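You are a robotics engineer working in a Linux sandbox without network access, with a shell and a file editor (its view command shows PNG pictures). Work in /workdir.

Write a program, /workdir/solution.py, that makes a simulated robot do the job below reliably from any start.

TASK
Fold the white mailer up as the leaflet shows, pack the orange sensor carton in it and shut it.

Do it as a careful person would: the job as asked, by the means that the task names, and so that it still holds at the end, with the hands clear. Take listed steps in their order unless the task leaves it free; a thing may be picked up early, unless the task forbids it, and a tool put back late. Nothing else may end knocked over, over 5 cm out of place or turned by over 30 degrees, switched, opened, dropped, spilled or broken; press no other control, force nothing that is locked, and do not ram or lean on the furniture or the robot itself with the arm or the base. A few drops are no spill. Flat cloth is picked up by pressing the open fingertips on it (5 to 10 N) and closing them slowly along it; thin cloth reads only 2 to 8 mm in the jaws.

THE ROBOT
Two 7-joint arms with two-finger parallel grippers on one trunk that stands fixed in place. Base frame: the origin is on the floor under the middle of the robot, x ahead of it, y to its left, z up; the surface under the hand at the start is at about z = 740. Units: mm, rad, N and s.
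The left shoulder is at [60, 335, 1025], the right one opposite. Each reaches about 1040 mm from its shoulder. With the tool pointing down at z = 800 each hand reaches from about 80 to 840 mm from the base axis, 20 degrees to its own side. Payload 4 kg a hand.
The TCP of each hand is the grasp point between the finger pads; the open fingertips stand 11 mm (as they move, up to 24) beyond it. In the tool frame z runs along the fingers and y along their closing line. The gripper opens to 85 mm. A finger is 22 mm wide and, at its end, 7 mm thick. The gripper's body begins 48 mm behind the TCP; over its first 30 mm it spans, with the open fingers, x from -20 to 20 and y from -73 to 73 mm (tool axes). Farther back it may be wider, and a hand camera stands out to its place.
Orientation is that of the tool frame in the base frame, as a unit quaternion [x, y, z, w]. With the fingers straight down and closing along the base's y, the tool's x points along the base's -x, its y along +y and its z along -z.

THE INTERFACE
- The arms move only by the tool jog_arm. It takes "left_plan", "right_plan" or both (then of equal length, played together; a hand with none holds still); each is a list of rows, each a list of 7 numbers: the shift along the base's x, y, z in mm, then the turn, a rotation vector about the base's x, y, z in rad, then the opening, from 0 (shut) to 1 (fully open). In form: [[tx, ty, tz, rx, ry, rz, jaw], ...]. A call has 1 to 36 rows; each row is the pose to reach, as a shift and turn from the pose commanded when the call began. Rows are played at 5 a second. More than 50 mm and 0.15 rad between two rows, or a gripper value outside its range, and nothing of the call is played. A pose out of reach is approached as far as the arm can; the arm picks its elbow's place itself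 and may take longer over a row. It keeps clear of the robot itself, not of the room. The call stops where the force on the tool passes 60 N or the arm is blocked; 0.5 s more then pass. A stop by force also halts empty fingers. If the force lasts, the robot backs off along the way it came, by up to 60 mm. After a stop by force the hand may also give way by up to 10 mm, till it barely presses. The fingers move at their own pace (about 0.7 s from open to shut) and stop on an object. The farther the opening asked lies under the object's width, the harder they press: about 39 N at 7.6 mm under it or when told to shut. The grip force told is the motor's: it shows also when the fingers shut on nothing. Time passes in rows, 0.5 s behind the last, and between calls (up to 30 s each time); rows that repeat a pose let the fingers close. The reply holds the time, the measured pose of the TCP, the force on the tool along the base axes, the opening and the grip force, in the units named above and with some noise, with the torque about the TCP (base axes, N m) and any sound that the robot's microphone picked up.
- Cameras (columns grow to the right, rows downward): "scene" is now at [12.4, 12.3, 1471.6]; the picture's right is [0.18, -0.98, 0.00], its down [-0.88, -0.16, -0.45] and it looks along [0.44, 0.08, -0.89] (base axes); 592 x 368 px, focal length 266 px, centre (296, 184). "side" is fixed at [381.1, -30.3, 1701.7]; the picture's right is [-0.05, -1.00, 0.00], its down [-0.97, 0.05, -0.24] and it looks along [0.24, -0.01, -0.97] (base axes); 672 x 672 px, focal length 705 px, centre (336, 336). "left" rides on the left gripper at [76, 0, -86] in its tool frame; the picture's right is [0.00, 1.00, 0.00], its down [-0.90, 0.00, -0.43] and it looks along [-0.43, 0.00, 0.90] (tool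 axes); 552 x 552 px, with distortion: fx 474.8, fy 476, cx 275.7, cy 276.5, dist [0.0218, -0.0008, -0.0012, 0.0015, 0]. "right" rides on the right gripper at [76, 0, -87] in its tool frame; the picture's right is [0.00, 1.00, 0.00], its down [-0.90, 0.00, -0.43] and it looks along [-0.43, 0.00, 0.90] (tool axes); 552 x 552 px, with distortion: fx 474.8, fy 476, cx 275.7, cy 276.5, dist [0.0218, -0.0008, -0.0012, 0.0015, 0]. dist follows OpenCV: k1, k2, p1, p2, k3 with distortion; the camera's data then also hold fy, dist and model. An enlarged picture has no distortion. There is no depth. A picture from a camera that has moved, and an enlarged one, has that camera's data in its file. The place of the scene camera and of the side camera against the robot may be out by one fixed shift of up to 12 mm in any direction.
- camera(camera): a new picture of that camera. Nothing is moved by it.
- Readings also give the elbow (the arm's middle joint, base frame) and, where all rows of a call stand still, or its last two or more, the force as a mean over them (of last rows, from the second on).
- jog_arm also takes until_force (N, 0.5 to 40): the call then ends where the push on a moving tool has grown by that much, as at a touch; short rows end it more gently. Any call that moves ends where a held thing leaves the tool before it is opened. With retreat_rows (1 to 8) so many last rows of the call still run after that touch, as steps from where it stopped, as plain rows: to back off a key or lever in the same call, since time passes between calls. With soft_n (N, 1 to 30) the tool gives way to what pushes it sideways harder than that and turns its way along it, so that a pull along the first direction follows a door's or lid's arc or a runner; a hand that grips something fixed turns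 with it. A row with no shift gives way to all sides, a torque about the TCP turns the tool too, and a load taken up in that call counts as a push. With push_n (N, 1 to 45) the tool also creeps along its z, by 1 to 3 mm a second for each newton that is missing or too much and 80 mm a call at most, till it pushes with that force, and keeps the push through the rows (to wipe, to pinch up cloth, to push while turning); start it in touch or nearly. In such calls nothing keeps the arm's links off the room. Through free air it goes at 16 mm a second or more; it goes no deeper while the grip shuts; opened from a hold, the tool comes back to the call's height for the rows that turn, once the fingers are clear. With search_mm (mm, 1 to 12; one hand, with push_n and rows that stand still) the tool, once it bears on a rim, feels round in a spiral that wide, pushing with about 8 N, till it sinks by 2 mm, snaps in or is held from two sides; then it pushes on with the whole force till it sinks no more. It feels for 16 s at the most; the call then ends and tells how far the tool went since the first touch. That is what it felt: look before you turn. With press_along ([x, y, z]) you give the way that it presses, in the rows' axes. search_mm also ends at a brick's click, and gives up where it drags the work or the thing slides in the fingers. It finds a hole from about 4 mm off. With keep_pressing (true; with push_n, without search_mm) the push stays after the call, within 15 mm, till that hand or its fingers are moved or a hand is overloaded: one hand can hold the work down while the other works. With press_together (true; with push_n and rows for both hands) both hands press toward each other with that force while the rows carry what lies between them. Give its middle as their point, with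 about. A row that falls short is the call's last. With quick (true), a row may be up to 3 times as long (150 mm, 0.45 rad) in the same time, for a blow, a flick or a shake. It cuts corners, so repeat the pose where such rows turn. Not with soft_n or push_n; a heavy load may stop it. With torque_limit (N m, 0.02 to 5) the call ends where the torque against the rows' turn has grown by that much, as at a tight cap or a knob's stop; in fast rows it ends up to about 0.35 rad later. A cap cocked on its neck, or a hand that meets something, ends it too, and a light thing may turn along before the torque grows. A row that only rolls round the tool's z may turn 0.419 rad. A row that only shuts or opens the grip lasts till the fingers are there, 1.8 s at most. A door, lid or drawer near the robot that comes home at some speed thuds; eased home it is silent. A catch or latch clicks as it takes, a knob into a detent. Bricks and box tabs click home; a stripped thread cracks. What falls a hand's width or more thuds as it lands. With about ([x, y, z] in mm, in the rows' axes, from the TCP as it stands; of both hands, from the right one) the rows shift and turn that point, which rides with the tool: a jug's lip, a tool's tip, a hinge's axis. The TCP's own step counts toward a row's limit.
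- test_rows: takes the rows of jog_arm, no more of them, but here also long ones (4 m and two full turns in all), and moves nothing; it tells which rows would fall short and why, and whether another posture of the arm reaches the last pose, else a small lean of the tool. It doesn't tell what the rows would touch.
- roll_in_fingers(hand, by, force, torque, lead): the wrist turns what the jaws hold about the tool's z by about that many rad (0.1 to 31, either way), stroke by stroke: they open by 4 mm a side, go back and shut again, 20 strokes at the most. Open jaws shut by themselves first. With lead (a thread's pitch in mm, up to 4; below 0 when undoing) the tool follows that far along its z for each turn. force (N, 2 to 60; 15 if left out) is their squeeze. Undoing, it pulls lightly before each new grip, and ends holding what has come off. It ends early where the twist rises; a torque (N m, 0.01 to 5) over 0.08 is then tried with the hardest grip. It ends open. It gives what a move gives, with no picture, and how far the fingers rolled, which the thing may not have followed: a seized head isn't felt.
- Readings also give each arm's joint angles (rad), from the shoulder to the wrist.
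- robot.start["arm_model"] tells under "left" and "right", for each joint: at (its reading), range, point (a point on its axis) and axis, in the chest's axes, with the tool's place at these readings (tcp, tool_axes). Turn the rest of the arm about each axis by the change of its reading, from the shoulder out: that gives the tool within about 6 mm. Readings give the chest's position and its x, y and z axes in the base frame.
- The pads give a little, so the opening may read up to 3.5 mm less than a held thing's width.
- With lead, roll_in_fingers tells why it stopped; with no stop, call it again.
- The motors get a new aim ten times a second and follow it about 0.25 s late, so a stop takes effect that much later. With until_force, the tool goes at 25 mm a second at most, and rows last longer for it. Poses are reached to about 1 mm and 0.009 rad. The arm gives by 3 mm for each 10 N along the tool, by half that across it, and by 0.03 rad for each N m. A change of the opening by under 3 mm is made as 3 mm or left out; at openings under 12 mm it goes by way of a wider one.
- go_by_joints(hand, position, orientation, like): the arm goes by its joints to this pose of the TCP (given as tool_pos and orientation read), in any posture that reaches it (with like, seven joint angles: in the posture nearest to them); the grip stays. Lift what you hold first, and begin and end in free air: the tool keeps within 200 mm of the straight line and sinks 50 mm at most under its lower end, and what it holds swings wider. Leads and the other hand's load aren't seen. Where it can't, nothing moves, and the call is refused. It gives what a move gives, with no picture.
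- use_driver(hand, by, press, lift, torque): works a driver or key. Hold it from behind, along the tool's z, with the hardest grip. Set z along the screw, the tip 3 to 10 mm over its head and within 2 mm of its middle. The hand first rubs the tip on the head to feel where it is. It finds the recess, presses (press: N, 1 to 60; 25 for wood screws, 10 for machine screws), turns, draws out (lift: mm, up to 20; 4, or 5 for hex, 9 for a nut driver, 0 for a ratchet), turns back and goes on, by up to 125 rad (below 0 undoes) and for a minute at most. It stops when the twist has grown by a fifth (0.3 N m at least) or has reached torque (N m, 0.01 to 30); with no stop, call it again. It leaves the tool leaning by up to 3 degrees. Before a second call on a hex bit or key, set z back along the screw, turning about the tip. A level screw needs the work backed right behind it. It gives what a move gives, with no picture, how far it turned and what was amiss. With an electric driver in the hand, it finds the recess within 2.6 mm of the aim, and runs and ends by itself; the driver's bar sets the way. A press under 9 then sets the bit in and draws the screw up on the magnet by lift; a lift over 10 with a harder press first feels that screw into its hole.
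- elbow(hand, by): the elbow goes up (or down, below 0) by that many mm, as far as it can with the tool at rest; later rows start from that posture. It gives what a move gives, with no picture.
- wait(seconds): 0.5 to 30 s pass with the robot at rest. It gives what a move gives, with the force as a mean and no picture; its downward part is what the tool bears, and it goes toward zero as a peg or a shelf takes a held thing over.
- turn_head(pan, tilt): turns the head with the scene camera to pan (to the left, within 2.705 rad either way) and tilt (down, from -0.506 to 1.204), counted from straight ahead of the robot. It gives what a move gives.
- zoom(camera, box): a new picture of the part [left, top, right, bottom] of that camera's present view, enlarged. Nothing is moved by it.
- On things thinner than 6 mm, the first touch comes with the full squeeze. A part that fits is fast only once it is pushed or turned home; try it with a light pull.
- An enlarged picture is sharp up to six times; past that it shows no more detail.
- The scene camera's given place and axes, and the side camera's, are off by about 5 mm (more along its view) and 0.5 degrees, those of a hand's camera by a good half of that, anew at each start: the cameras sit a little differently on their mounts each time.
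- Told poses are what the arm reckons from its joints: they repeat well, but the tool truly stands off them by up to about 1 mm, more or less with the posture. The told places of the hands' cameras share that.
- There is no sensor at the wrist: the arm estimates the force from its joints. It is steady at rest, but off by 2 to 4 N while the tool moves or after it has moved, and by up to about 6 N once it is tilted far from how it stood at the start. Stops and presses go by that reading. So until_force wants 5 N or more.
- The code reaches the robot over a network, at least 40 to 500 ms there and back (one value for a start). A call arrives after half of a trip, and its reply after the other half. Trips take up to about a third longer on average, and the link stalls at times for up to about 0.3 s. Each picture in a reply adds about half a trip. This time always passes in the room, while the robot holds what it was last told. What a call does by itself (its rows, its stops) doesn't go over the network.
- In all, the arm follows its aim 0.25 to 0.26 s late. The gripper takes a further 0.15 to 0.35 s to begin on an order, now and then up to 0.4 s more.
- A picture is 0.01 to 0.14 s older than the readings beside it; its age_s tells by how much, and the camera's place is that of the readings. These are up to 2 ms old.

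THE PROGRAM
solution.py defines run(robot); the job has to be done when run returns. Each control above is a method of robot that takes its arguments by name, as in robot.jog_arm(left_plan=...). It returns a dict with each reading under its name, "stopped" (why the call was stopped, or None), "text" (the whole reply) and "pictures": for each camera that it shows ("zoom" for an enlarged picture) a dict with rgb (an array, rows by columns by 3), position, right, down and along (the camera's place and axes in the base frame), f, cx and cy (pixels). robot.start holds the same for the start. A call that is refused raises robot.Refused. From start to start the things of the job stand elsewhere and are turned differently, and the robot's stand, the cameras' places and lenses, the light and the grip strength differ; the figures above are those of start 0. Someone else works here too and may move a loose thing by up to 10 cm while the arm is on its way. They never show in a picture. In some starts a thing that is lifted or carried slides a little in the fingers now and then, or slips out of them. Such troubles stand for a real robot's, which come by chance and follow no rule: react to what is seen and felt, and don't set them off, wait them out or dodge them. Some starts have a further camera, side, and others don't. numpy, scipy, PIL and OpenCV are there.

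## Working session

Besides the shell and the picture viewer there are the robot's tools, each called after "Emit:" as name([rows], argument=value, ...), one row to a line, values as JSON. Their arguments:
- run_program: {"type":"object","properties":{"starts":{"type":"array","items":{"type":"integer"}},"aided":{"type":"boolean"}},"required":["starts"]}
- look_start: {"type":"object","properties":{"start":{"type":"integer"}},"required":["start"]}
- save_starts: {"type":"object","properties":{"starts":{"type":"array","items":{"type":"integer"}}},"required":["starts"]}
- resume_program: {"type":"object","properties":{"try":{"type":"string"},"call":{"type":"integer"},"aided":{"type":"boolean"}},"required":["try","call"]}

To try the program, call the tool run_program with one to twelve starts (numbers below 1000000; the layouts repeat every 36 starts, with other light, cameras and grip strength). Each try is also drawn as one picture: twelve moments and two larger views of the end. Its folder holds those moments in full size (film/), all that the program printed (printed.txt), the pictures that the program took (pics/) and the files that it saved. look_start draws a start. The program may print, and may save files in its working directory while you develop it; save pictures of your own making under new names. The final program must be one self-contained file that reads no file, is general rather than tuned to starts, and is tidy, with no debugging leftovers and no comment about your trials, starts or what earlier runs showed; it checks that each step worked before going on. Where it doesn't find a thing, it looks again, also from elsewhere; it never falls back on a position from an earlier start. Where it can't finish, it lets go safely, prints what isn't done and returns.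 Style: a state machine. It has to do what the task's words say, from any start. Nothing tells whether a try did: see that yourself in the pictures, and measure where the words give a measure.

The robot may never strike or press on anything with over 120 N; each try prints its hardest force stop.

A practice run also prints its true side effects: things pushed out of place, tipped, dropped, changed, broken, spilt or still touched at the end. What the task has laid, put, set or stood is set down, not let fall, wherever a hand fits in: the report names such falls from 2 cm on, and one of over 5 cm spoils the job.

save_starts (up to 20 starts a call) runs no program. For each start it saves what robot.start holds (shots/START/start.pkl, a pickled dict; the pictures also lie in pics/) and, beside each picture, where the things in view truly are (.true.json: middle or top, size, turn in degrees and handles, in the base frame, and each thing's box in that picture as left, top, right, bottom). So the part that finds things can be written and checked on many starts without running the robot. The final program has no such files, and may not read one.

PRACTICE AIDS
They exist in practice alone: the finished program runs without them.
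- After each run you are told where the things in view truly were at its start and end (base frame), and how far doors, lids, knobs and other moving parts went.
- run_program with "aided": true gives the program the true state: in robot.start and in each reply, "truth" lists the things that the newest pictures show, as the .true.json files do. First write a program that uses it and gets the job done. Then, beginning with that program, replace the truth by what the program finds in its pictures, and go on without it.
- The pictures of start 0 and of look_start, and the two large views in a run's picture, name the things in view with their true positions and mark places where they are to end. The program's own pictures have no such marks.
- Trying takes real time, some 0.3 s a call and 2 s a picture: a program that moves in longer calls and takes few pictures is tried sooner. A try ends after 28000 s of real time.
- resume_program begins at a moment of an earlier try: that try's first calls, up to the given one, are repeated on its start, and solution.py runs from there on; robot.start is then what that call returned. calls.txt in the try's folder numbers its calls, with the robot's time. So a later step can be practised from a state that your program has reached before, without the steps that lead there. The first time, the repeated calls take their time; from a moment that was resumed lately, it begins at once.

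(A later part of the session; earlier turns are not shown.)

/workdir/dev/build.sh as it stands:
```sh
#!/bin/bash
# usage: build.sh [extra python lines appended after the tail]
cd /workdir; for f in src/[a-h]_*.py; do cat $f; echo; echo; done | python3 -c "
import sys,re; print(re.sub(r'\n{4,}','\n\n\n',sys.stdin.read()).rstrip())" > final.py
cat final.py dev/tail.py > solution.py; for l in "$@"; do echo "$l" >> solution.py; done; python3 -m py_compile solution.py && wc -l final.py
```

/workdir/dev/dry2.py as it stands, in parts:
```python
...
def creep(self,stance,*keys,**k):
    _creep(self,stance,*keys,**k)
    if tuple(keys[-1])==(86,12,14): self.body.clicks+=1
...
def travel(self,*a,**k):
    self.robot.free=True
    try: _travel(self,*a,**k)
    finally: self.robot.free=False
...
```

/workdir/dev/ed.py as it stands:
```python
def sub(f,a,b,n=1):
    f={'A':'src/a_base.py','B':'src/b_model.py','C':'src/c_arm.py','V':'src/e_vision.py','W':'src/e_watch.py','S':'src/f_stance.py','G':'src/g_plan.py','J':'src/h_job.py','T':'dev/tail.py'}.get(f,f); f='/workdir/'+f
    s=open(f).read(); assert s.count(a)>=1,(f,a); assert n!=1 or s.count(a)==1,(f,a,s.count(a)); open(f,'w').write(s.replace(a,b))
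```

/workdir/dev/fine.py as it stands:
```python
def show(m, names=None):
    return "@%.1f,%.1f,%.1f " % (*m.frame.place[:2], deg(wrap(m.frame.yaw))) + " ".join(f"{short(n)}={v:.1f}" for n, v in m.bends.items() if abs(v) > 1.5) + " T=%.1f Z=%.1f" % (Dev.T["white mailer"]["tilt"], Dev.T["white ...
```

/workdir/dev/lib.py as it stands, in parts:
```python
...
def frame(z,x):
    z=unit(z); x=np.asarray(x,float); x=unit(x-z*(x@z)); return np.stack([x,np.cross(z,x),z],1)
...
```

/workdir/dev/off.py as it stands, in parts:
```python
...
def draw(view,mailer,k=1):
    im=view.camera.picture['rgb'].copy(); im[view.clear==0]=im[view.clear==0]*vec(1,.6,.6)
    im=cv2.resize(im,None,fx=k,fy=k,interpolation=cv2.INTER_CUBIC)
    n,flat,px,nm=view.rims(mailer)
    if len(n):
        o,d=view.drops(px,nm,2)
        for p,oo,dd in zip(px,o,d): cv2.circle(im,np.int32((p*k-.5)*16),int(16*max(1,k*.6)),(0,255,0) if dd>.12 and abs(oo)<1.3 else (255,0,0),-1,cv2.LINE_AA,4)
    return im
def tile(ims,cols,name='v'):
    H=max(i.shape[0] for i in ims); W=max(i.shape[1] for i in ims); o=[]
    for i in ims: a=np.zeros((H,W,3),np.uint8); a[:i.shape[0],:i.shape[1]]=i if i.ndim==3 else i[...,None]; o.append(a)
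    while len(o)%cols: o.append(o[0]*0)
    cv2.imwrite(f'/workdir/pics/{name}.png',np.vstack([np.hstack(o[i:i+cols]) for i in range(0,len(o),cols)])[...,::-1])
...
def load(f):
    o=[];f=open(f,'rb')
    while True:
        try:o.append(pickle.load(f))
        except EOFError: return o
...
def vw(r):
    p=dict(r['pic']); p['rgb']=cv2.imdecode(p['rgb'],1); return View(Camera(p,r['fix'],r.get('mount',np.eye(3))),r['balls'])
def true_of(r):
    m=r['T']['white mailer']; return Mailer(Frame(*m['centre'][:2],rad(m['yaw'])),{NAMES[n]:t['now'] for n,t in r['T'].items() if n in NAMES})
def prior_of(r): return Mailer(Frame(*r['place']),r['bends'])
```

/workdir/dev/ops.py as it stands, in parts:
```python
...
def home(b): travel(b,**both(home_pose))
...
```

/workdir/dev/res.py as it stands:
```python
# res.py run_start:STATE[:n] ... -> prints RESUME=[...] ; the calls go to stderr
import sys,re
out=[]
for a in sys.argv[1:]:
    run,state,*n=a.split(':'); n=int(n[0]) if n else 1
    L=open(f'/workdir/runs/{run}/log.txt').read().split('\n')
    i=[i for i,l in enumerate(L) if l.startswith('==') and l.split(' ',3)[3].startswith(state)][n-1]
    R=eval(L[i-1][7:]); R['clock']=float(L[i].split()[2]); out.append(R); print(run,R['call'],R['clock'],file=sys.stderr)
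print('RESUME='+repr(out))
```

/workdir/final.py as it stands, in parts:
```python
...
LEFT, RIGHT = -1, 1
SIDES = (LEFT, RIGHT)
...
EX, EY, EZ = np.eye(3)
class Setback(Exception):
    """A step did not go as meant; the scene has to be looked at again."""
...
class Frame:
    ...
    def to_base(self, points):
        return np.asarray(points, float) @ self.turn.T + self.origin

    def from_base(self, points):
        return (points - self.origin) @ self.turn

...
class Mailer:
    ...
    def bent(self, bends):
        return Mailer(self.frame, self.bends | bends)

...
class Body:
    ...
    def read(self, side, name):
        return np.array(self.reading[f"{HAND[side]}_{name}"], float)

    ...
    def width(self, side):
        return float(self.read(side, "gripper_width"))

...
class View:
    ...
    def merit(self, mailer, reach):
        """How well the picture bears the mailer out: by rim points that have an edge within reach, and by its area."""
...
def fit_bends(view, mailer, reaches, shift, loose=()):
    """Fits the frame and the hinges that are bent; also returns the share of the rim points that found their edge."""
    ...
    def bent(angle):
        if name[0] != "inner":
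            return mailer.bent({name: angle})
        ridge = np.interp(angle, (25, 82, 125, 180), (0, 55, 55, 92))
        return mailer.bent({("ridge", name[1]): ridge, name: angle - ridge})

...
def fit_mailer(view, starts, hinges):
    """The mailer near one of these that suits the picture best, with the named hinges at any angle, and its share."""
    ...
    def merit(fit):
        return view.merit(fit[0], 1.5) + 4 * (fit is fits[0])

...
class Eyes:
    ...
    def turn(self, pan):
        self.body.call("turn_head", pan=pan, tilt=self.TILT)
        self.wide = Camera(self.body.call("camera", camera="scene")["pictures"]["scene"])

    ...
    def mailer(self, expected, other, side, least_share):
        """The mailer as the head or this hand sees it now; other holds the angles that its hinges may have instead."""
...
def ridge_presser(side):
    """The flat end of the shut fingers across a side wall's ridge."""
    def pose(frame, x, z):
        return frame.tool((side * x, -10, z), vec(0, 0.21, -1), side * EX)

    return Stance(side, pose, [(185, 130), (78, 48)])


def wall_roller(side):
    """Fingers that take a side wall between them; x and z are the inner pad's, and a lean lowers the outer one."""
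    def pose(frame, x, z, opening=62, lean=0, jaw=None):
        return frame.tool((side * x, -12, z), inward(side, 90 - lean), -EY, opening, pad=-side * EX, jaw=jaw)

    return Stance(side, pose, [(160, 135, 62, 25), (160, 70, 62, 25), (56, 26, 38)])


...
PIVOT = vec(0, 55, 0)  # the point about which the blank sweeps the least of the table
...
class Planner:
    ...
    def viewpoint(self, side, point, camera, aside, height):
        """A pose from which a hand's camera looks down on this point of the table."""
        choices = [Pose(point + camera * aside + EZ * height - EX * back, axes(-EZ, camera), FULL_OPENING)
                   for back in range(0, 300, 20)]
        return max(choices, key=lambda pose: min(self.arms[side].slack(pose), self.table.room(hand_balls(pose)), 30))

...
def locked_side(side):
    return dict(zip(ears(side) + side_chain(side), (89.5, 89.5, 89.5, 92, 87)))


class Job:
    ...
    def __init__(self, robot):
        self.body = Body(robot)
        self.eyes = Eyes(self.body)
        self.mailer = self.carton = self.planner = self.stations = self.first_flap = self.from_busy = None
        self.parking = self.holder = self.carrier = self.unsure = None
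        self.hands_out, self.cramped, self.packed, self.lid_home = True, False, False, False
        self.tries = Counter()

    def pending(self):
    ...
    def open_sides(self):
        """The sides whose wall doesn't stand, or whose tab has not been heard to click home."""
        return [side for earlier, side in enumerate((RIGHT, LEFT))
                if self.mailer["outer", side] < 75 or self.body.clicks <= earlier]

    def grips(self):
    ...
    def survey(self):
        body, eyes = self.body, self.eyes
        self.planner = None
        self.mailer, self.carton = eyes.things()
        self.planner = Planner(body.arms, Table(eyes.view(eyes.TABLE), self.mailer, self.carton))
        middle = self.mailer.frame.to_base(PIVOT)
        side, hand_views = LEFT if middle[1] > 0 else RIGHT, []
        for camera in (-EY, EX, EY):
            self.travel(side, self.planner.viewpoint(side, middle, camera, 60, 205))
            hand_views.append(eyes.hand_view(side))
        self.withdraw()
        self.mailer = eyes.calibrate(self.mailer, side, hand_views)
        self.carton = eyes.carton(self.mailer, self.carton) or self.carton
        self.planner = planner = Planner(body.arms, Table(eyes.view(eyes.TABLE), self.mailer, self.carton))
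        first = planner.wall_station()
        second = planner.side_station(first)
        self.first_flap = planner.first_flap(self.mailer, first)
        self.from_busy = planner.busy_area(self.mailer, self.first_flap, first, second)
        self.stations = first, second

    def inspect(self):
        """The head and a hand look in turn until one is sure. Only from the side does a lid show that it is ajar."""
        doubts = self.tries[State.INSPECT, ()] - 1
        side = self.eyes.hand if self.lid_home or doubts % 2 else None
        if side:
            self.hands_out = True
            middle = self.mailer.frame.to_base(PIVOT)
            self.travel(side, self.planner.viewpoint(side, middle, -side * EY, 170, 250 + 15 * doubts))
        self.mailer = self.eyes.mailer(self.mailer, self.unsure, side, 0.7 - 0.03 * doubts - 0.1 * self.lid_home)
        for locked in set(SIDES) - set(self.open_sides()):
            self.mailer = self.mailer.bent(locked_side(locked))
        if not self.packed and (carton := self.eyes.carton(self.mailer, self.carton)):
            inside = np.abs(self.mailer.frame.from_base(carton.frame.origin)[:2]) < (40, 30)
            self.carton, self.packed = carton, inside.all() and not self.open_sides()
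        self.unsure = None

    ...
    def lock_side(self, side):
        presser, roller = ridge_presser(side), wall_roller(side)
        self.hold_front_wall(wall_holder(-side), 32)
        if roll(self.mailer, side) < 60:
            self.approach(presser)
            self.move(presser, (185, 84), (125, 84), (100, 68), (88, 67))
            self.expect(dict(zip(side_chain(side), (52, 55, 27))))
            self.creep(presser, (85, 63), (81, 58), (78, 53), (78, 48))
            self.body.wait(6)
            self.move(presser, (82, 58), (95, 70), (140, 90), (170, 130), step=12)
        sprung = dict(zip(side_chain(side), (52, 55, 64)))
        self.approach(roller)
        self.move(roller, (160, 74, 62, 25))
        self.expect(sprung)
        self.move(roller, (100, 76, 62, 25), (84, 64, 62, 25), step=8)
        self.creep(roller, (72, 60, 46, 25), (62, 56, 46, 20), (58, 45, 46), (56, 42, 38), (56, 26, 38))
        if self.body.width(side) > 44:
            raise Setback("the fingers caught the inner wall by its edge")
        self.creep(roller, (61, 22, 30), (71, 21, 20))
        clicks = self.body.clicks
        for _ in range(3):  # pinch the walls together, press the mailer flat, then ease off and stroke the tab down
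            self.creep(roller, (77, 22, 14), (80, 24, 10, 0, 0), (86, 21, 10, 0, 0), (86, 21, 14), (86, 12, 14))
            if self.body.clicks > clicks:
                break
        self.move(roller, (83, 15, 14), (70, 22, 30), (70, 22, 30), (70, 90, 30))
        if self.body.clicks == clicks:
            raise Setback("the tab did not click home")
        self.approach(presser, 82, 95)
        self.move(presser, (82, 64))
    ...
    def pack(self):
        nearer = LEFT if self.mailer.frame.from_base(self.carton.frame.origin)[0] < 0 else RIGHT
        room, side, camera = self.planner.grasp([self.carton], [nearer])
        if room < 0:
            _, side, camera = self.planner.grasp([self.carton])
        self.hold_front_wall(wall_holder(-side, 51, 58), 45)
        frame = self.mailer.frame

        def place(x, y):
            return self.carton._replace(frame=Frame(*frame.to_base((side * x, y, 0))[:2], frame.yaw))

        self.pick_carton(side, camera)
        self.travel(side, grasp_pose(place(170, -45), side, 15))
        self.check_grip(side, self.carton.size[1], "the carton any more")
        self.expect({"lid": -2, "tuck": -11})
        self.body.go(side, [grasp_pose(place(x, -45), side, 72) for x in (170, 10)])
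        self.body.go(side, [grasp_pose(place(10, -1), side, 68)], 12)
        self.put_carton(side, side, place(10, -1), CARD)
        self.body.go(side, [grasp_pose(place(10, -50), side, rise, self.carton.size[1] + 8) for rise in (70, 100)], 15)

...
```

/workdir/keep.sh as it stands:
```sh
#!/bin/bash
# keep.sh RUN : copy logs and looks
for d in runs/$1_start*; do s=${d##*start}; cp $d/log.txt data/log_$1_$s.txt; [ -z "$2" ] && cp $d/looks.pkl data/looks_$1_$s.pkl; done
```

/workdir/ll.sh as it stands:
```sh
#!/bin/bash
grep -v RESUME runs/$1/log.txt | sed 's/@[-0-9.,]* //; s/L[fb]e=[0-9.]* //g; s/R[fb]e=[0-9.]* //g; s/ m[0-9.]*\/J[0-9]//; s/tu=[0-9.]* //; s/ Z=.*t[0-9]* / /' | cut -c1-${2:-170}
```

```bash
cd /workdir; ./keep.sh 072 >/dev/null 2>&1; for s in 163 171 186 175; do echo "## $s"; ./ll.sh 072_start$s | sed 's/L([^)]*) //; s/Lo=[0-9.]* \(Lr=[0-9.]* \)\?Li=[0-9.]* //' | grep -B7 -A2 "SETBACK the fingers caught" | cut -c1-130; done
```

```text
## 163
  285 640 R(-0 2 -0|61.6 g0)  r[189 -12  60] fr=88 ba=87 Ro=52 Rr=55 Ri=25 t0 
  286 643 R(0 0 -0|61.6 g0)  r[113 -13  50] fr=88 ba=87 Ro=60 Rr=70 Ri=34 t0 
  287 644 R(-0 0 -1|45.6 g0)  r[ 93 -12  50] fr=88 ba=87 Ro=65 Rr=73 Ri=37 t0 
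  288 646 R(-1 1 -0|45.6 g0)  r[ 84 -12  48] fr=88 ba=87 Ro=70 Rr=75 Ri=38 t0 
  289 647 R(-2 1 7|46.4 g2)  r[ 79 -12  49] m-0.00/J7 fr=88 ba=87 Ro=79 Rr=60 Ri=58 t0 
  290 648 R(-2 -4 12|40.4 g9)  r[ 77 -12  47] m-0.02/J7 fr=88 ba=87 Ro=82 Rr=47 Ri=73 t0 
  291 650 R(-8 -5 35|44.4 g18)  r[ 74 -12  44] fr=88 ba=92 Ro=84 Rr=34 Ri=88 Rw=2 t0 
SETBACK the fingers caught the inner wall by its edge
== 291 650 WITHDRAW
  292 652 R(-1 0 -1|69.2 g0)  r[ 77 -13 129] fr=88 ba=92 Ro=84 Rr=55 Ri=44 t0 
## 171
  266 585 R(-0 1 0|62.3 g0)  r[189 -13  60] fr=89 ba=87 Ro=52 Rr=55 Ri=27 t0 
  267 588 R(0 0 1|62.3 g0)  r[112 -13  51] fr=89 ba=87 Ro=59 Rr=69 Ri=35 t0 
  268 590 R(-2 -0 -0|46.4 g0)  r[ 93 -12  51] fr=89 ba=87 Ro=65 Rr=71 Ri=38 t0 
  269 591 R(-1 -0 1|46.4 g1)  r[ 84 -12  48] fr=89 ba=87 Ro=70 Rr=73 Ri=39 t0 
  270 592 R(-2 2 8|47.2 g2)  r[ 79 -11  49] fr=89 ba=87 Ro=78 Rr=62 Ri=56 t0 
  271 594 R(-0 -1 8|41.0 g6)  r[ 74 -11  45] fr=89 ba=87 Ro=85 Rr=57 Ri=62 t0 
  272 596 R(-6 -0 29|45.7 g14)  r[ 72 -11  41] fr=88 ba=92 Ro=85 Rr=50 Ri=74 Rw=2 t0 
SETBACK the fingers caught the inner wall by its edge
== 272 596 WITHDRAW
  273 598 R(-0 -1 -0|70.9 g0)  r[ 77 -12 130] fr=89 ba=88 Ro=85 Rr=55 Ri=33 t0 
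--
  286 627 R(1 2 0|62.3 g0)  r[188 -13  61] fr=89 ba=87 Ro=52 Rr=55 Ri=33 t0 
  287 630 R(-0 0 1|62.3 g0)  r[112 -13  51] fr=89 ba=87 Ro=58 Rr=66 Ri=40 t0 
  288 632 R(0 -0 -0|45.7 g0)  r[ 93 -12  51] fr=89 ba=87 Ro=62 Rr=69 Ri=43 t0 
  289 633 R(-1 -1 1|45.7 g1)  r[ 84 -12  49] fr=89 ba=87 Ro=69 Rr=70 Ri=43 t0 
  290 634 R(-2 1 6|46.4 g2)  r[ 79 -12  48] fr=89 ba=87 Ro=78 Rr=59 Ri=60 t0 
  291 635 R(-2 -2 6|40.0 g4)  r[ 75 -12  45] fr=89 ba=87 Ro=85 Rr=54 Ri=66 t0 
  292 637 R(-5 -2 26|44.3 g12)  r[ 73 -12  40] fr=88 ba=92 Ro=85 Rr=48 Ri=78 Rw=2 t0 
SETBACK the fingers caught the inner wall by its edge
== 292 637 WITHDRAW
  293 640 R(-1 -0 -2|69.1 g0)  r[ 77 -12 129] fr=88 ba=88 Ro=85 Rr=55 Ri=37 t0 
## 186
  268 637 R(1 2 2|62.4 g0)  r[188 -12  61] fr=89 ba=87 Ro=52 Rr=55 Ri=25 t0 
  269 641 R(1 2 2|62.4 g0)  r[113 -12  51] fr=88 ba=87 Ro=58 Rr=70 Ri=34 t0 
  270 642 R(1 1 1|45.6 g0)  r[ 93 -12  50] fr=88 ba=87 Ro=64 Rr=74 Ri=37 t0 
  271 644 R(1 1 2|45.6 g0)  r[ 84 -12  48] fr=88 ba=87 Ro=69 Rr=75 Ri=38 t0 
  272 645 R(-2 3 10|46.4 g3)  r[ 79 -12  50] fr=88 ba=87 Ro=78 Rr=63 Ri=54 t0 
  273 647 R(-2 -1 11|40.6 g9)  r[ 76 -11  47] m-0.02/J7 fr=88 ba=87 Ro=83 Rr=46 Ri=73 t0 
  274 648 R(-8 -2 38|44.5 g19)  r[ 73 -11  44] fr=88 ba=92 Ro=84 Rr=36 Ri=85 Rw=2 t0 
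SETBACK the fingers caught the inner wall by its edge
== 274 648 WITHDRAW
  275 651 R(0 2 1|69.0 g0)  r[ 78 -12 129] fr=88 ba=90 Ro=84 Rr=55 Ri=43 t0 
## 175
  265 708 R(-1 -1 2|61.9 g0)  r[188 -12  61] fr=88 ba=87 Ro=52 Rr=55 Ri=28 t0 
  266 711 R(1 1 1|61.9 g0)  r[112 -12  51] fr=88 ba=87 Ro=59 Rr=68 Ri=37 t0 
  267 714 R(1 1 2|46.0 g0)  r[ 93 -12  50] fr=88 ba=87 Ro=64 Rr=71 Ri=40 t0 
  268 716 R(-2 0 -2|46.4 g0)  r[ 83 -12  48] fr=88 ba=87 Ro=71 Rr=72 Ri=41 t0 
  269 718 R(-1 4 5|46.7 g2)  r[ 78 -12  48] fr=88 ba=87 Ro=80 Rr=60 Ri=58 t0 
  270 719 R(-1 -2 9|40.7 g10)  r[ 76 -11  46] m-0.01/J7 fr=88 ba=87 Ro=84 Rr=48 Ri=71 t0 
  271 722 R(-6 -4 31|45.2 g17)  r[ 74 -11  41] fr=88 ba=92 Ro=85 Rr=35 Ri=89 Rw=5 t0 
SETBACK the fingers caught the inner wall by its edge
== 271 722 WITHDRAW
  272 724 R(1 2 -0|70.3 g0)  r[ 76 -12 129] fr=88 ba=92 Ro=85 Rr=55 Ri=46 t0 
```

```bash
cd /workdir; grep -v RESUME runs/072_start189/log.txt | grep -A12 "^== .* INSPECT" | grep "mailer\|->\|CARTON" | tail -14 | cut -c1-260; grep -h "hand share" runs/072_*/log.txt | cut -c1-150; cat > t20.py <<'E'
exec(open('dev/off.py').read())
import sys
R=[r for r in load(sys.argv[1]) if r['kind']=='mailer' and r.get('hand')]
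ims=[]
for r in R[:1]:
    v=vw(r); e=prior_of(r); t=true_of(r); H=r['hinges']
    m,sh=fit_mailer(v,[e]+[e.bent(H)]*bool(H),[h for h in H if h[0]!='ridge'])
    print(r['call'],H,{k:round(m[k]) for k in H},sh, v.merit(m,1.5), v.merit(t,1.5), t.frame.from_base(v.camera.eye), t.frame.from_base(m.frame.origin))
    m2,s2=fit_bends(v,t,(9,6,4,3,2,2),10,()); print('  fixed',s2,v.merit(m2,1.5),t.frame.from_base(m2.frame.origin), {k:round(m2[k]) for k in H})
    ims+=[draw(v,m,1),draw(v,m2,1)]
tile(ims,2)
E
python3 t20.py runs/072_start189/looks.pkl
```

```text
  mailer err -0.6,-0.3,-0.7 {li:(50,91),tu:(15,88),Lfe:(110,89),Lbe:(109,89),Lo:(71,90),Lr:(82,92),Rr:(31,91),Ri:(27,88),Rw:(29,103)} hand share 0.67,0.67,0.59 views 1 cpu 15.5
->  PARK @489,15,-81.7 fr=90 ba=89 li=50 tu=15 Lfe=110 Lbe=109 Lo=71 Lr=82 Li=83 Lw=104 Rfe=90 Rbe=90 Ro=90 Rr=92 Ri=87 Rw=29 packed
  CARTON [528.3   3.2] 94 42.0 q 0.00 [486.0, 23.0, 757.0] 99.0
  CARTON [511.1  -9.2] 87 42.0 q 0.00 [486.0, 23.0, 757.0] 99.0
  mailer err -0.6,-0.3,-0.6 {li:(49,91),tu:(15,88),Lfe:(111,89),Lbe:(109,89),Lo:(72,90),Lr:(82,92),Rr:(32,91),Ri:(27,88),Rw:(28,103)} hand share 0.63,0.69,0.62 views 1 cpu 14.5
->  PARK @489,15,-81.6 fr=91 ba=88 li=49 tu=15 Lfe=111 Lbe=109 Lo=72 Lr=82 Li=83 Lw=104 Rfe=90 Rbe=90 Ro=90 Rr=92 Ri=87 Rw=28 packed
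  CARTON [527.3   2.6] 92 42.0 q 0.00 [486.0, 23.0, 757.0] 99.0
  CARTON [509.8  -9.2] 116 42.0 q 0.00 [486.0, 23.0, 757.0] 99.0
  mailer err -0.5,-0.2,-0.7 {li:(49,91),tu:(15,88),Lfe:(111,89),Lbe:(109,89),Lo:(72,90),Lr:(82,92),Rw:(28,103)} hand share 0.62,0.64,0.64 views 1 cpu 0.3
->  PARK @489,14,-81.7 fr=91 ba=89 li=49 tu=15 Lfe=111 Lbe=109 Lo=72 Lr=82 Li=83 Lw=104 Rfe=90 Rbe=90 Ro=90 Rr=92 Ri=87 Rw=28 packed
  CARTON [526.8   4.5] 92 42.0 q 0.00 [486.0, 23.0, 757.0] 99.0
  CARTON [512.3 -10.9] 108 42.0 q 0.00 [486.0, 23.0, 757.0] 99.0
  mailer err -0.7,-0.4,-0.6 {li:(49,91),tu:(15,88),Lfe:(111,89),Lbe:(109,89),Lo:(72,90),Lr:(82,92),Rw:(28,103)} hand share 0.67,0.64,0.64 views 1 cpu 0.3
->  PARK @488,15,-81.6 fr=92 ba=89 li=49 tu=15 Lfe=111 Lbe=109 Lo=72 Lr=82 Li=83 Lw=104 Rfe=90 Rbe=90 Ro=90 Rr=92 Ri=87 Rw=28 packed
  mailer err -3.2,-0.9,-0.3 {} hand share 0.85,0.88,0.87 views 1 cpu 4.0
  mailer err -0.7,-0.1,0.2 {ba:(121,91)} hand share 0.80,0.79,0.82 views 1 cpu 4.1
  mailer err -1.0,-1.0,0.7 {ba:(116,91),tu:(51,88)} hand share 0.84,0.84,0.76 views 1 cpu 3.9
  mailer err -1.7,-0.8,1.3 {ba:(119,91)} hand share 0.66,0.70,0.76 views 1 cpu 3.9
  mailer err -1.9,-1.3,0.2 {ba:(117,91)} hand share 0.87,0.85,0.80 views 1 cpu 3.6
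  mailer err -2.1,-0.8,-0.1 {ba:(118,91),tu:(56,88)} hand share 0.66,0.63,0.71 views 1 cpu 3.8
  mailer err -1.2,-0.5,0.6 {ba:(116,91)} hand share 0.76,0.75,0.60 views 1 cpu 4.0
  mailer err -0.9,-1.3,0.0 {ba:(124,91)} hand share 0.72,0.82,0.79 views 1 cpu 4.2
  mailer err -0.9,2.5,0.1 {li:(56,91),tu:(15,88),Lfe:(109,89),Lbe:(108,89),Lo:(71,90),Lr:(82,92),Rr:(29,91),Ri:(26,88),Rw:(29,103)} hand share 0.64,0.
  mailer err -0.6,-0.3,-0.7 {li:(50,91),tu:(15,88),Lfe:(110,89),Lbe:(109,89),Lo:(71,90),Lr:(82,92),Rr:(31,91),Ri:(27,88),Rw:(29,103)} hand share 0.67,
  mailer err -0.6,-0.3,-0.6 {li:(49,91),tu:(15,88),Lfe:(111,89),Lbe:(109,89),Lo:(72,90),Lr:(82,92),Rr:(32,91),Ri:(27,88),Rw:(28,103)} hand share 0.63,
  mailer err -0.5,-0.2,-0.7 {li:(49,91),tu:(15,88),Lfe:(111,89),Lbe:(109,89),Lo:(72,90),Lr:(82,92),Rw:(28,103)} hand share 0.62,0.64,0.64 views 1 cpu 
  mailer err -0.7,-0.4,-0.6 {li:(49,91),tu:(15,88),Lfe:(111,89),Lbe:(109,89),Lo:(72,90),Lr:(82,92),Rw:(28,103)} hand share 0.67,0.64,0.64 views 1 cpu 
  mailer err 2.2,-1.1,0.1 {} hand share 0.67,0.69,0.66 views 1 cpu 3.6
413 {'back': np.float64(91.16647715164252), 'lid': np.float64(-1.8218111555463619), 'tuck': np.float64(50.336591592051505)} {'back': 90, 'lid': 41, 'tuck': 11} 0.35714285714285715 111.04730746558393 76.50039163290003 [-243.1    91.24  332.99] [1.17 3.27 0.  ]
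  fixed 0.5802469135802469 99.4398133113948 [1.43 3.13 0.  ] {'back': 91, 'lid': 91, 'tuck': 88}
```

View /workdir/pics/v.png

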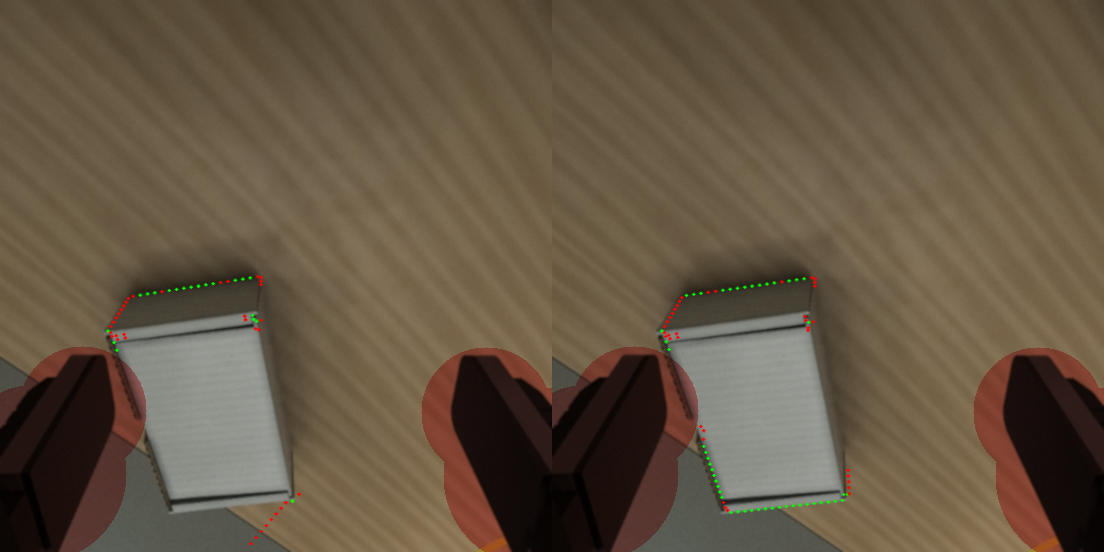

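```bash
cd /workdir; python3 - <<'E'
exec(open('dev/ed.py').read())
sub('J','''        self.creep(roller, (72, 60, 46, 25), (62, 56, 46, 20), (58, 45, 46), (56, 42, 38), (56, 26, 38))
        if self.body.width(side) > 44:
            raise Setback("the fingers caught the inner wall by its edge")
''','''        self.creep(roller, (72, 60, 46, 25), (60, 58, 34, 22), (57, 46, 35), (56, 26, 38))
        if self.body.width(side) > 44:
            raise Setback("the inner wall is caught")
''')
sub('J','''            middle = self.mailer.frame.to_base(PIVOT)
            self.travel(side, self.planner.viewpoint(side, middle, -side * EY, 170, 250 + 15 * doubts))
''','''            frame = self.mailer.frame
            toward = side * (frame.turn[:, 0] if self.lid_home else -EY)
            self.travel(side, self.planner.viewpoint(side, frame.origin, toward, 170, 250 + 15 * doubts))
''')
sub('J','''        for locked in set(SIDES) - set(self.open_sides()):
            self.mailer = self.mailer.bent(locked_side(locked))
''','''        self.clicked = {side for side in self.clicked if self.mailer["outer", side] > 75}
        self.locked, self.clicked = self.locked | self.clicked, set()
        for locked in self.locked:
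            self.mailer = self.mailer.bent(locked_side(locked))
''')
E
grep -n "clicks\|open_sides" src/*.py dev/tail.py dev/dry2.py
```

```text
src/c_arm.py:108:        self.robot, self.reading, self.clicks = robot, robot.start, 0
src/c_arm.py:120:        self.clicks += "click" in reply["text"]
src/h_job.py:62:        if self.open_sides() and not parked and self.planner.parked_room(self.carton, self.from_busy) < 5:
src/h_job.py:79:        flat_sides = [side for side in self.open_sides() if mailer["outer", side] < 30]
src/h_job.py:82:        yield from ((State.LOCK_SIDE, (side,)) for side in self.open_sides())
src/h_job.py:98:    def open_sides(self):
src/h_job.py:101:                if self.mailer["outer", side] < 75 or self.body.clicks <= earlier]
src/h_job.py:320:            self.carton, self.packed = carton, inside.all() and not self.open_sides()
src/h_job.py:441:        clicks = self.body.clicks
src/h_job.py:444:            if self.body.clicks > clicks:
src/h_job.py:447:        if self.body.clicks == clicks:
dev/tail.py:86:    R = min(RESUME, key=lambda r: abs(r["clock"] - job.body.reading["clock"])); Dev.calls = R["call"]; eyes = job.eyes; eyes.fixes["scene"] = np.array(R["fix"]); eyes.hand = R.get("hand", LEFT); eyes.fixes[eyes.hand] = np.array(R.get("hand_fix", np.zeros(6))); job.body.clicks = R.get("clicks", 0)
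dev/tail.py:96:        if self.stations: note("RESUME", dict(call=Dev.calls, fix=self.eyes.fixes["scene"].round(5).tolist(), hand=self.eyes.hand, hand_fix=self.eyes.fixes[self.eyes.hand].round(5).tolist(), clicks=self.body.clicks, place=self.mailer.frame.place.round(4).tolist(), bends={n: round(float(v), 1) for n, v in self.mailer.bends.items() if v}, carton=self.carton.frame.place.round(3).tolist(), packed=bool(self.packed), stations=[f.place.round(4).tolist() for f in self.stations], flap=self.first_flap))
dev/dry2.py:53:    if tuple(keys[-1])==(86,12,14): self.body.clicks+=1
```

```bash
cd /workdir; python3 - <<'E'
exec(open('dev/ed.py').read())
sub('J','''        self.clicked = {side for side in self.clicked if self.mailer["outer", side] > 75}
        self.locked, self.clicked = self.locked | self.clicked, set()
        for locked in self.locked:
''','''        for latest in self.open_sides()[:1]:
            if self.body.clicks > len(self.locked) and self.mailer["outer", latest] > 75:
                self.locked.append(latest)
        for locked in self.locked:
''')
sub('J','''        """The sides whose wall doesn't stand, or whose tab has not been heard to click home."""
        return [side for earlier, side in enumerate((RIGHT, LEFT))
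                if self.mailer["outer", side] < 75 or self.body.clicks <= earlier]
''','''        """The sides whose tab has not yet been heard to click home and whose wall has not been seen to stand since."""
        return [side for side in (RIGHT, LEFT) if side not in self.locked]
''')
sub('J','''        self.tries = Counter()
''','''        self.locked, self.tries = [], Counter()
''')
sub('J','''        clicks = self.body.clicks
        for _ in range(3):''','''        for _ in range(3):''')
sub('J','''        presser, roller = ridge_presser(side), wall_roller(side)
''','''        presser, roller, clicks = ridge_presser(side), wall_roller(side), self.body.clicks
''')
sub('T','''job.body.clicks = R.get("clicks", 0)''','''job.body.clicks = R.get("clicks", 0); job.locked = [RIGHT, LEFT][:job.body.clicks]''')
E
R=$(python3 dev/res.py "072_start171:LOCK_SIDE 1" "072_start186:LOCK_SIDE 1" "072_start175:LOCK_SIDE 1" "072_start163:LOCK_SIDE 1" "065_start165:LOCK_SIDE 1:2" "072_start189:SHUT"); dev/build.sh "$R" "$(cat dev/fine.py)" 'STOP="PACK"' 'MOST_TRIES=2'
```

```text
1927 final.py
072_start171 251 549.0
072_start186 253 598.0
072_start175 250 664.0
072_start163 270 604.0
065_start165 305 688.0
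072_start189 382 906.0
```

Emit:
resume_program(try="runs/072_start171", call=251, aided=true)

```text
start 171: the program ran to its end; ended at 692 s after 75 calls; force stops 0; side effects: none; picture: runs/073_start171/film.png
truly, at the start (base frame, mm): white mailer middle [484.0, -139.0, 741.0], turned 35.0 degrees; orange sensor carton middle [580.0, 130.0, 754.0], turned -137.0 degrees; white mailer inside top [482.0, -136.0, 743.0], turned 35.0 degrees; white mailer front wall middle [529.0, -204.0, 741.0], turned to 0.0 degrees (shut 90.0, open 0.0); white mailer left front ear middle [441.0, -265.0, 741.0], turned to -0.0 degrees (shut 90.0, open 0.0); white mailer left outer wall middle [389.0, -207.0, 741.0], turned to -0.0 degrees (shut 90.0, open 0.0); white mailer left wall top middle [364.0, -225.0, 741.0], turned to -0.0 degrees (shut 90.0, open 0.0); white mailer right lid wing middle [472.0, 45.0, 741.0], turned to 0.0 degrees (shut 90.0, open 0.0); white mailer left inner wall middle [340.0, -242.0, 741.0], turned to -0.0 degrees (shut 90.0, open 0.0); white mailer right front ear middle [616.0, -140.0, 741.0], turned to -0.0 degrees (shut 90.0, open 0.0); white mailer left back ear middle [351.0, -138.0, 741.0], turned to 0.0 degrees (shut 90.0, open 0.0); white mailer tuck flap middle [350.0, 48.0, 741.0], turned to -0.0 degrees (shut 90.0, open 0.0); white mailer back wall middle [438.0, -75.0, 741.0], turned to -0.0 degrees (shut 90.0, open 0.0); white mailer lid middle [393.0, -12.0, 741.0], turned to -0.0 degrees (shut 90.0, open 0.0); white mailer right back ear middle [526.0, -14.0, 741.0], turned to 0.0 degrees (shut 90.0, open 0.0); white mailer right outer wall middle [578.0, -72.0, 741.0], turned to -0.0 degrees (shut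 90.0, open 0.0)
truly, at the end (base frame, mm): white mailer middle [429.0, -20.0, 741.0], turned -91.0 degrees; orange sensor carton middle [699.0, 127.0, 754.0], turned -137.0 degrees; white mailer inside top [433.0, -21.0, 743.0], turned -91.0 degrees; blue patch lead middle [462.0, -513.0, 742.0]; blue plug middle [564.0, -490.0, 746.0], turned -90.0 degrees; white mailer right lid wing middle [479.0, -119.0, 847.0], turned to 0.3 degrees (shut 90.0, open 0.0); green patch lead middle [463.0, -599.0, 742.0]; blue plug middle [588.0, -533.0, 746.0], turned -90.0 degrees; green plug middle [564.0, -576.0, 746.0], turned -90.0 degrees; white mailer right wall top middle [427.0, -106.0, 796.0], turned to 93.0 degrees (shut 90.0, open 0.0); white mailer left lid wing middle [484.0, 75.0, 847.0], turned to 0.4 degrees (shut 90.0, open 0.0); white mailer right outer wall middle [427.0, -109.0, 769.0], turned to 89.5 degrees (shut 90.0, open 0.0); white mailer tuck flap middle [481.0, -22.0, 920.0], turned to 4.5 degrees (shut 90.0, open 0.0); white mailer right front ear middle [397.0, -105.0, 768.0], turned to 89.4 degrees (shut 90.0, open 0.0); white mailer right back ear middle [456.0, -106.0, 768.0], turned to 89.4 degrees (shut 90.0, open 0.0); white mailer right inner wall middle [427.0, -102.0, 769.0], turned to 86.3 degrees (shut 90.0, open 0.0)
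truly, parts that move: white mailer front wall turns from 90 (shut) to 0 (open) degrees: 0 at the start, 0 to 153.4 on the way, 89.1 at the end; white mailer left front ear turns from 90 (shut) to 0 (open) degrees: -0 at the start, -47.3 to 172 on the way, 89.4 at the end; white mailer left outer wall turns from 90 (shut) to 0 (open) degrees: -0 at the start, -0 to 90.6 on the way, 89.5 at the end; white mailer left wall top turns from 90 (shut) to 0 (open) degrees: -0 at the start, -2.4 to 95.8 on the way, 92.8 at the end; white mailer right lid wing turns from 90 (shut) to 0 (open) degrees: 0 at the start, 0 to 0.4 on the way, 0.3 at the end; white mailer left inner wall turns from 90 (shut) to 0 (open) degrees: -0 at the start, -0 to 108.5 on the way, 86.5 at the end; white mailer right front ear turns from 90 (shut) to 0 (open) degrees: -0 at the start, -47.3 to 172 on the way, 89.4 at the end; white mailer left back ear turns from 90 (shut) to 0 (open) degrees: 0 at the start, -28 to 172 on the way, 90 at the end
t=690 PACK {} @429.0,-20.0,-91.0 fr=89.1 ba=89.3 tu=4.5 Lfe=89.4 Lbe=90.0 Lo=89.5 Lr=92.8 Li=86.5 Rfe=89.4 Rbe=89.4 Ro=89.5 Rr=93.0 Ri=86.3 T=0.0 Z=741.0
```

Emit:
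resume_program(try="runs/072_start186", call=253, aided=true)

```text
start 186: the program ran to its end; ended at 753 s after 75 calls; force stops 0; side effects: none; picture: runs/074_start186/film.png
truly, at the start (base frame, mm): white mailer middle [543.0, -163.0, 741.0], turned -42.0 degrees; orange sensor carton middle [400.0, 185.0, 754.0], turned 56.0 degrees; white mailer inside top [546.0, -160.0, 743.0], turned -42.0 degrees; white mailer front wall middle [491.0, -221.0, 741.0], turned to -0.0 degrees (shut 90.0, open 0.0); white mailer right front ear middle [571.0, -292.0, 741.0], turned to -0.0 degrees (shut 90.0, open 0.0); white mailer left front ear middle [412.0, -149.0, 741.0], turned to -0.0 degrees (shut 90.0, open 0.0); white mailer right outer wall middle [630.0, -240.0, 741.0], turned to -0.0 degrees (shut 90.0, open 0.0); white mailer right wall top middle [652.0, -261.0, 741.0], turned to -0.0 degrees (shut 90.0, open 0.0); white mailer left outer wall middle [457.0, -85.0, 741.0], turned to -0.0 degrees (shut 90.0, open 0.0); white mailer left back ear middle [515.0, -33.0, 741.0], turned to 0.0 degrees (shut 90.0, open 0.0); white mailer left inner wall middle [412.0, -45.0, 741.0], turned to 0.0 degrees (shut 90.0, open 0.0); white mailer left lid wing middle [576.0, 19.0, 741.0], turned to 0.0 degrees (shut 90.0, open 0.0); white mailer left wall top middle [434.0, -65.0, 741.0], turned to -0.0 degrees (shut 90.0, open 0.0); white mailer right inner wall middle [675.0, -281.0, 741.0], turned to 0.0 degrees (shut 90.0, open 0.0); white mailer back wall middle [596.0, -104.0, 741.0], turned to -0.0 degrees (shut 90.0, open 0.0); white mailer right back ear middle [675.0, -177.0, 741.0], turned to 0.0 degrees (shut 90.0, open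 0.0)
truly, at the end (base frame, mm): white mailer middle [418.0, 22.0, 741.0], turned -90.0 degrees; orange sensor carton middle [545.0, 405.0, 754.0], turned 57.0 degrees; white mailer inside top [422.0, 22.0, 743.0], turned -90.0 degrees; white mailer left lid wing middle [470.0, 119.0, 847.0], turned to 0.2 degrees (shut 90.0, open 0.0); white mailer left wall top middle [418.0, 107.0, 796.0], turned to 93.7 degrees (shut 90.0, open 0.0); white mailer right lid wing middle [472.0, -75.0, 847.0], turned to 0.4 degrees (shut 90.0, open 0.0); white mailer left outer wall middle [418.0, 110.0, 769.0], turned to 89.5 degrees (shut 90.0, open 0.0); white mailer tuck flap middle [471.0, 22.0, 920.0], turned to 3.6 degrees (shut 90.0, open 0.0); white mailer left back ear middle [447.0, 107.0, 768.0], turned to 89.4 degrees (shut 90.0, open 0.0); white mailer left front ear middle [388.0, 107.0, 768.0], turned to 89.4 degrees (shut 90.0, open 0.0); white mailer left inner wall middle [418.0, 103.0, 769.0], turned to 85.5 degrees (shut 90.0, open 0.0); white mailer right wall top middle [419.0, -63.0, 796.0], turned to 93.6 degrees (shut 90.0, open 0.0); white mailer lid middle [471.0, 22.0, 846.0], turned to -0.3 degrees (shut 90.0, open 0.0); white mailer right outer wall middle [419.0, -67.0, 769.0], turned to 89.5 degrees (shut 90.0, open 0.0); white mailer right back ear middle [448.0, -63.0, 768.0], turned to 89.4 degrees (shut 90.0, open 0.0); white mailer right inner wall middle [419.0, -60.0, 769.0], turned to 85.7 degrees (shut 90.0, open 0.0)
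truly, parts that move: white mailer front wall turns from 90 (shut) to 0 (open) degrees: -0 at the start, -0.1 to 154.3 on the way, 89.1 at the end; white mailer right front ear turns from 90 (shut) to 0 (open) degrees: -0 at the start, -50.7 to 172 on the way, 89.4 at the end; white mailer left front ear turns from 90 (shut) to 0 (open) degrees: -0 at the start, -50.7 to 172 on the way, 89.4 at the end; white mailer right outer wall turns from 90 (shut) to 0 (open) degrees: -0 at the start, -0.3 to 90.6 on the way, 89.5 at the end; white mailer right wall top turns from 90 (shut) to 0 (open) degrees: -0 at the start, -2.4 to 94.8 on the way, 93.6 at the end; white mailer left outer wall turns from 90 (shut) to 0 (open) degrees: -0 at the start, -2.1 to 90.6 on the way, 89.5 at the end; white mailer left back ear turns from 90 (shut) to 0 (open) degrees: 0 at the start, -35.5 to 172 on the way, 89.4 at the end; white mailer left inner wall turns from 90 (shut) to 0 (open) degrees: 0 at the start, 0 to 110.8 on the way, 85.5 at the end
t=752 PACK {} @418.0,22.0,-90.0 fr=89.1 ba=89.4 tu=3.6 Lfe=89.4 Lbe=89.4 Lo=89.5 Lr=93.7 Li=85.5 Rfe=89.4 Rbe=89.4 Ro=89.5 Rr=93.6 Ri=85.7 T=0.0 Z=741.0
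```

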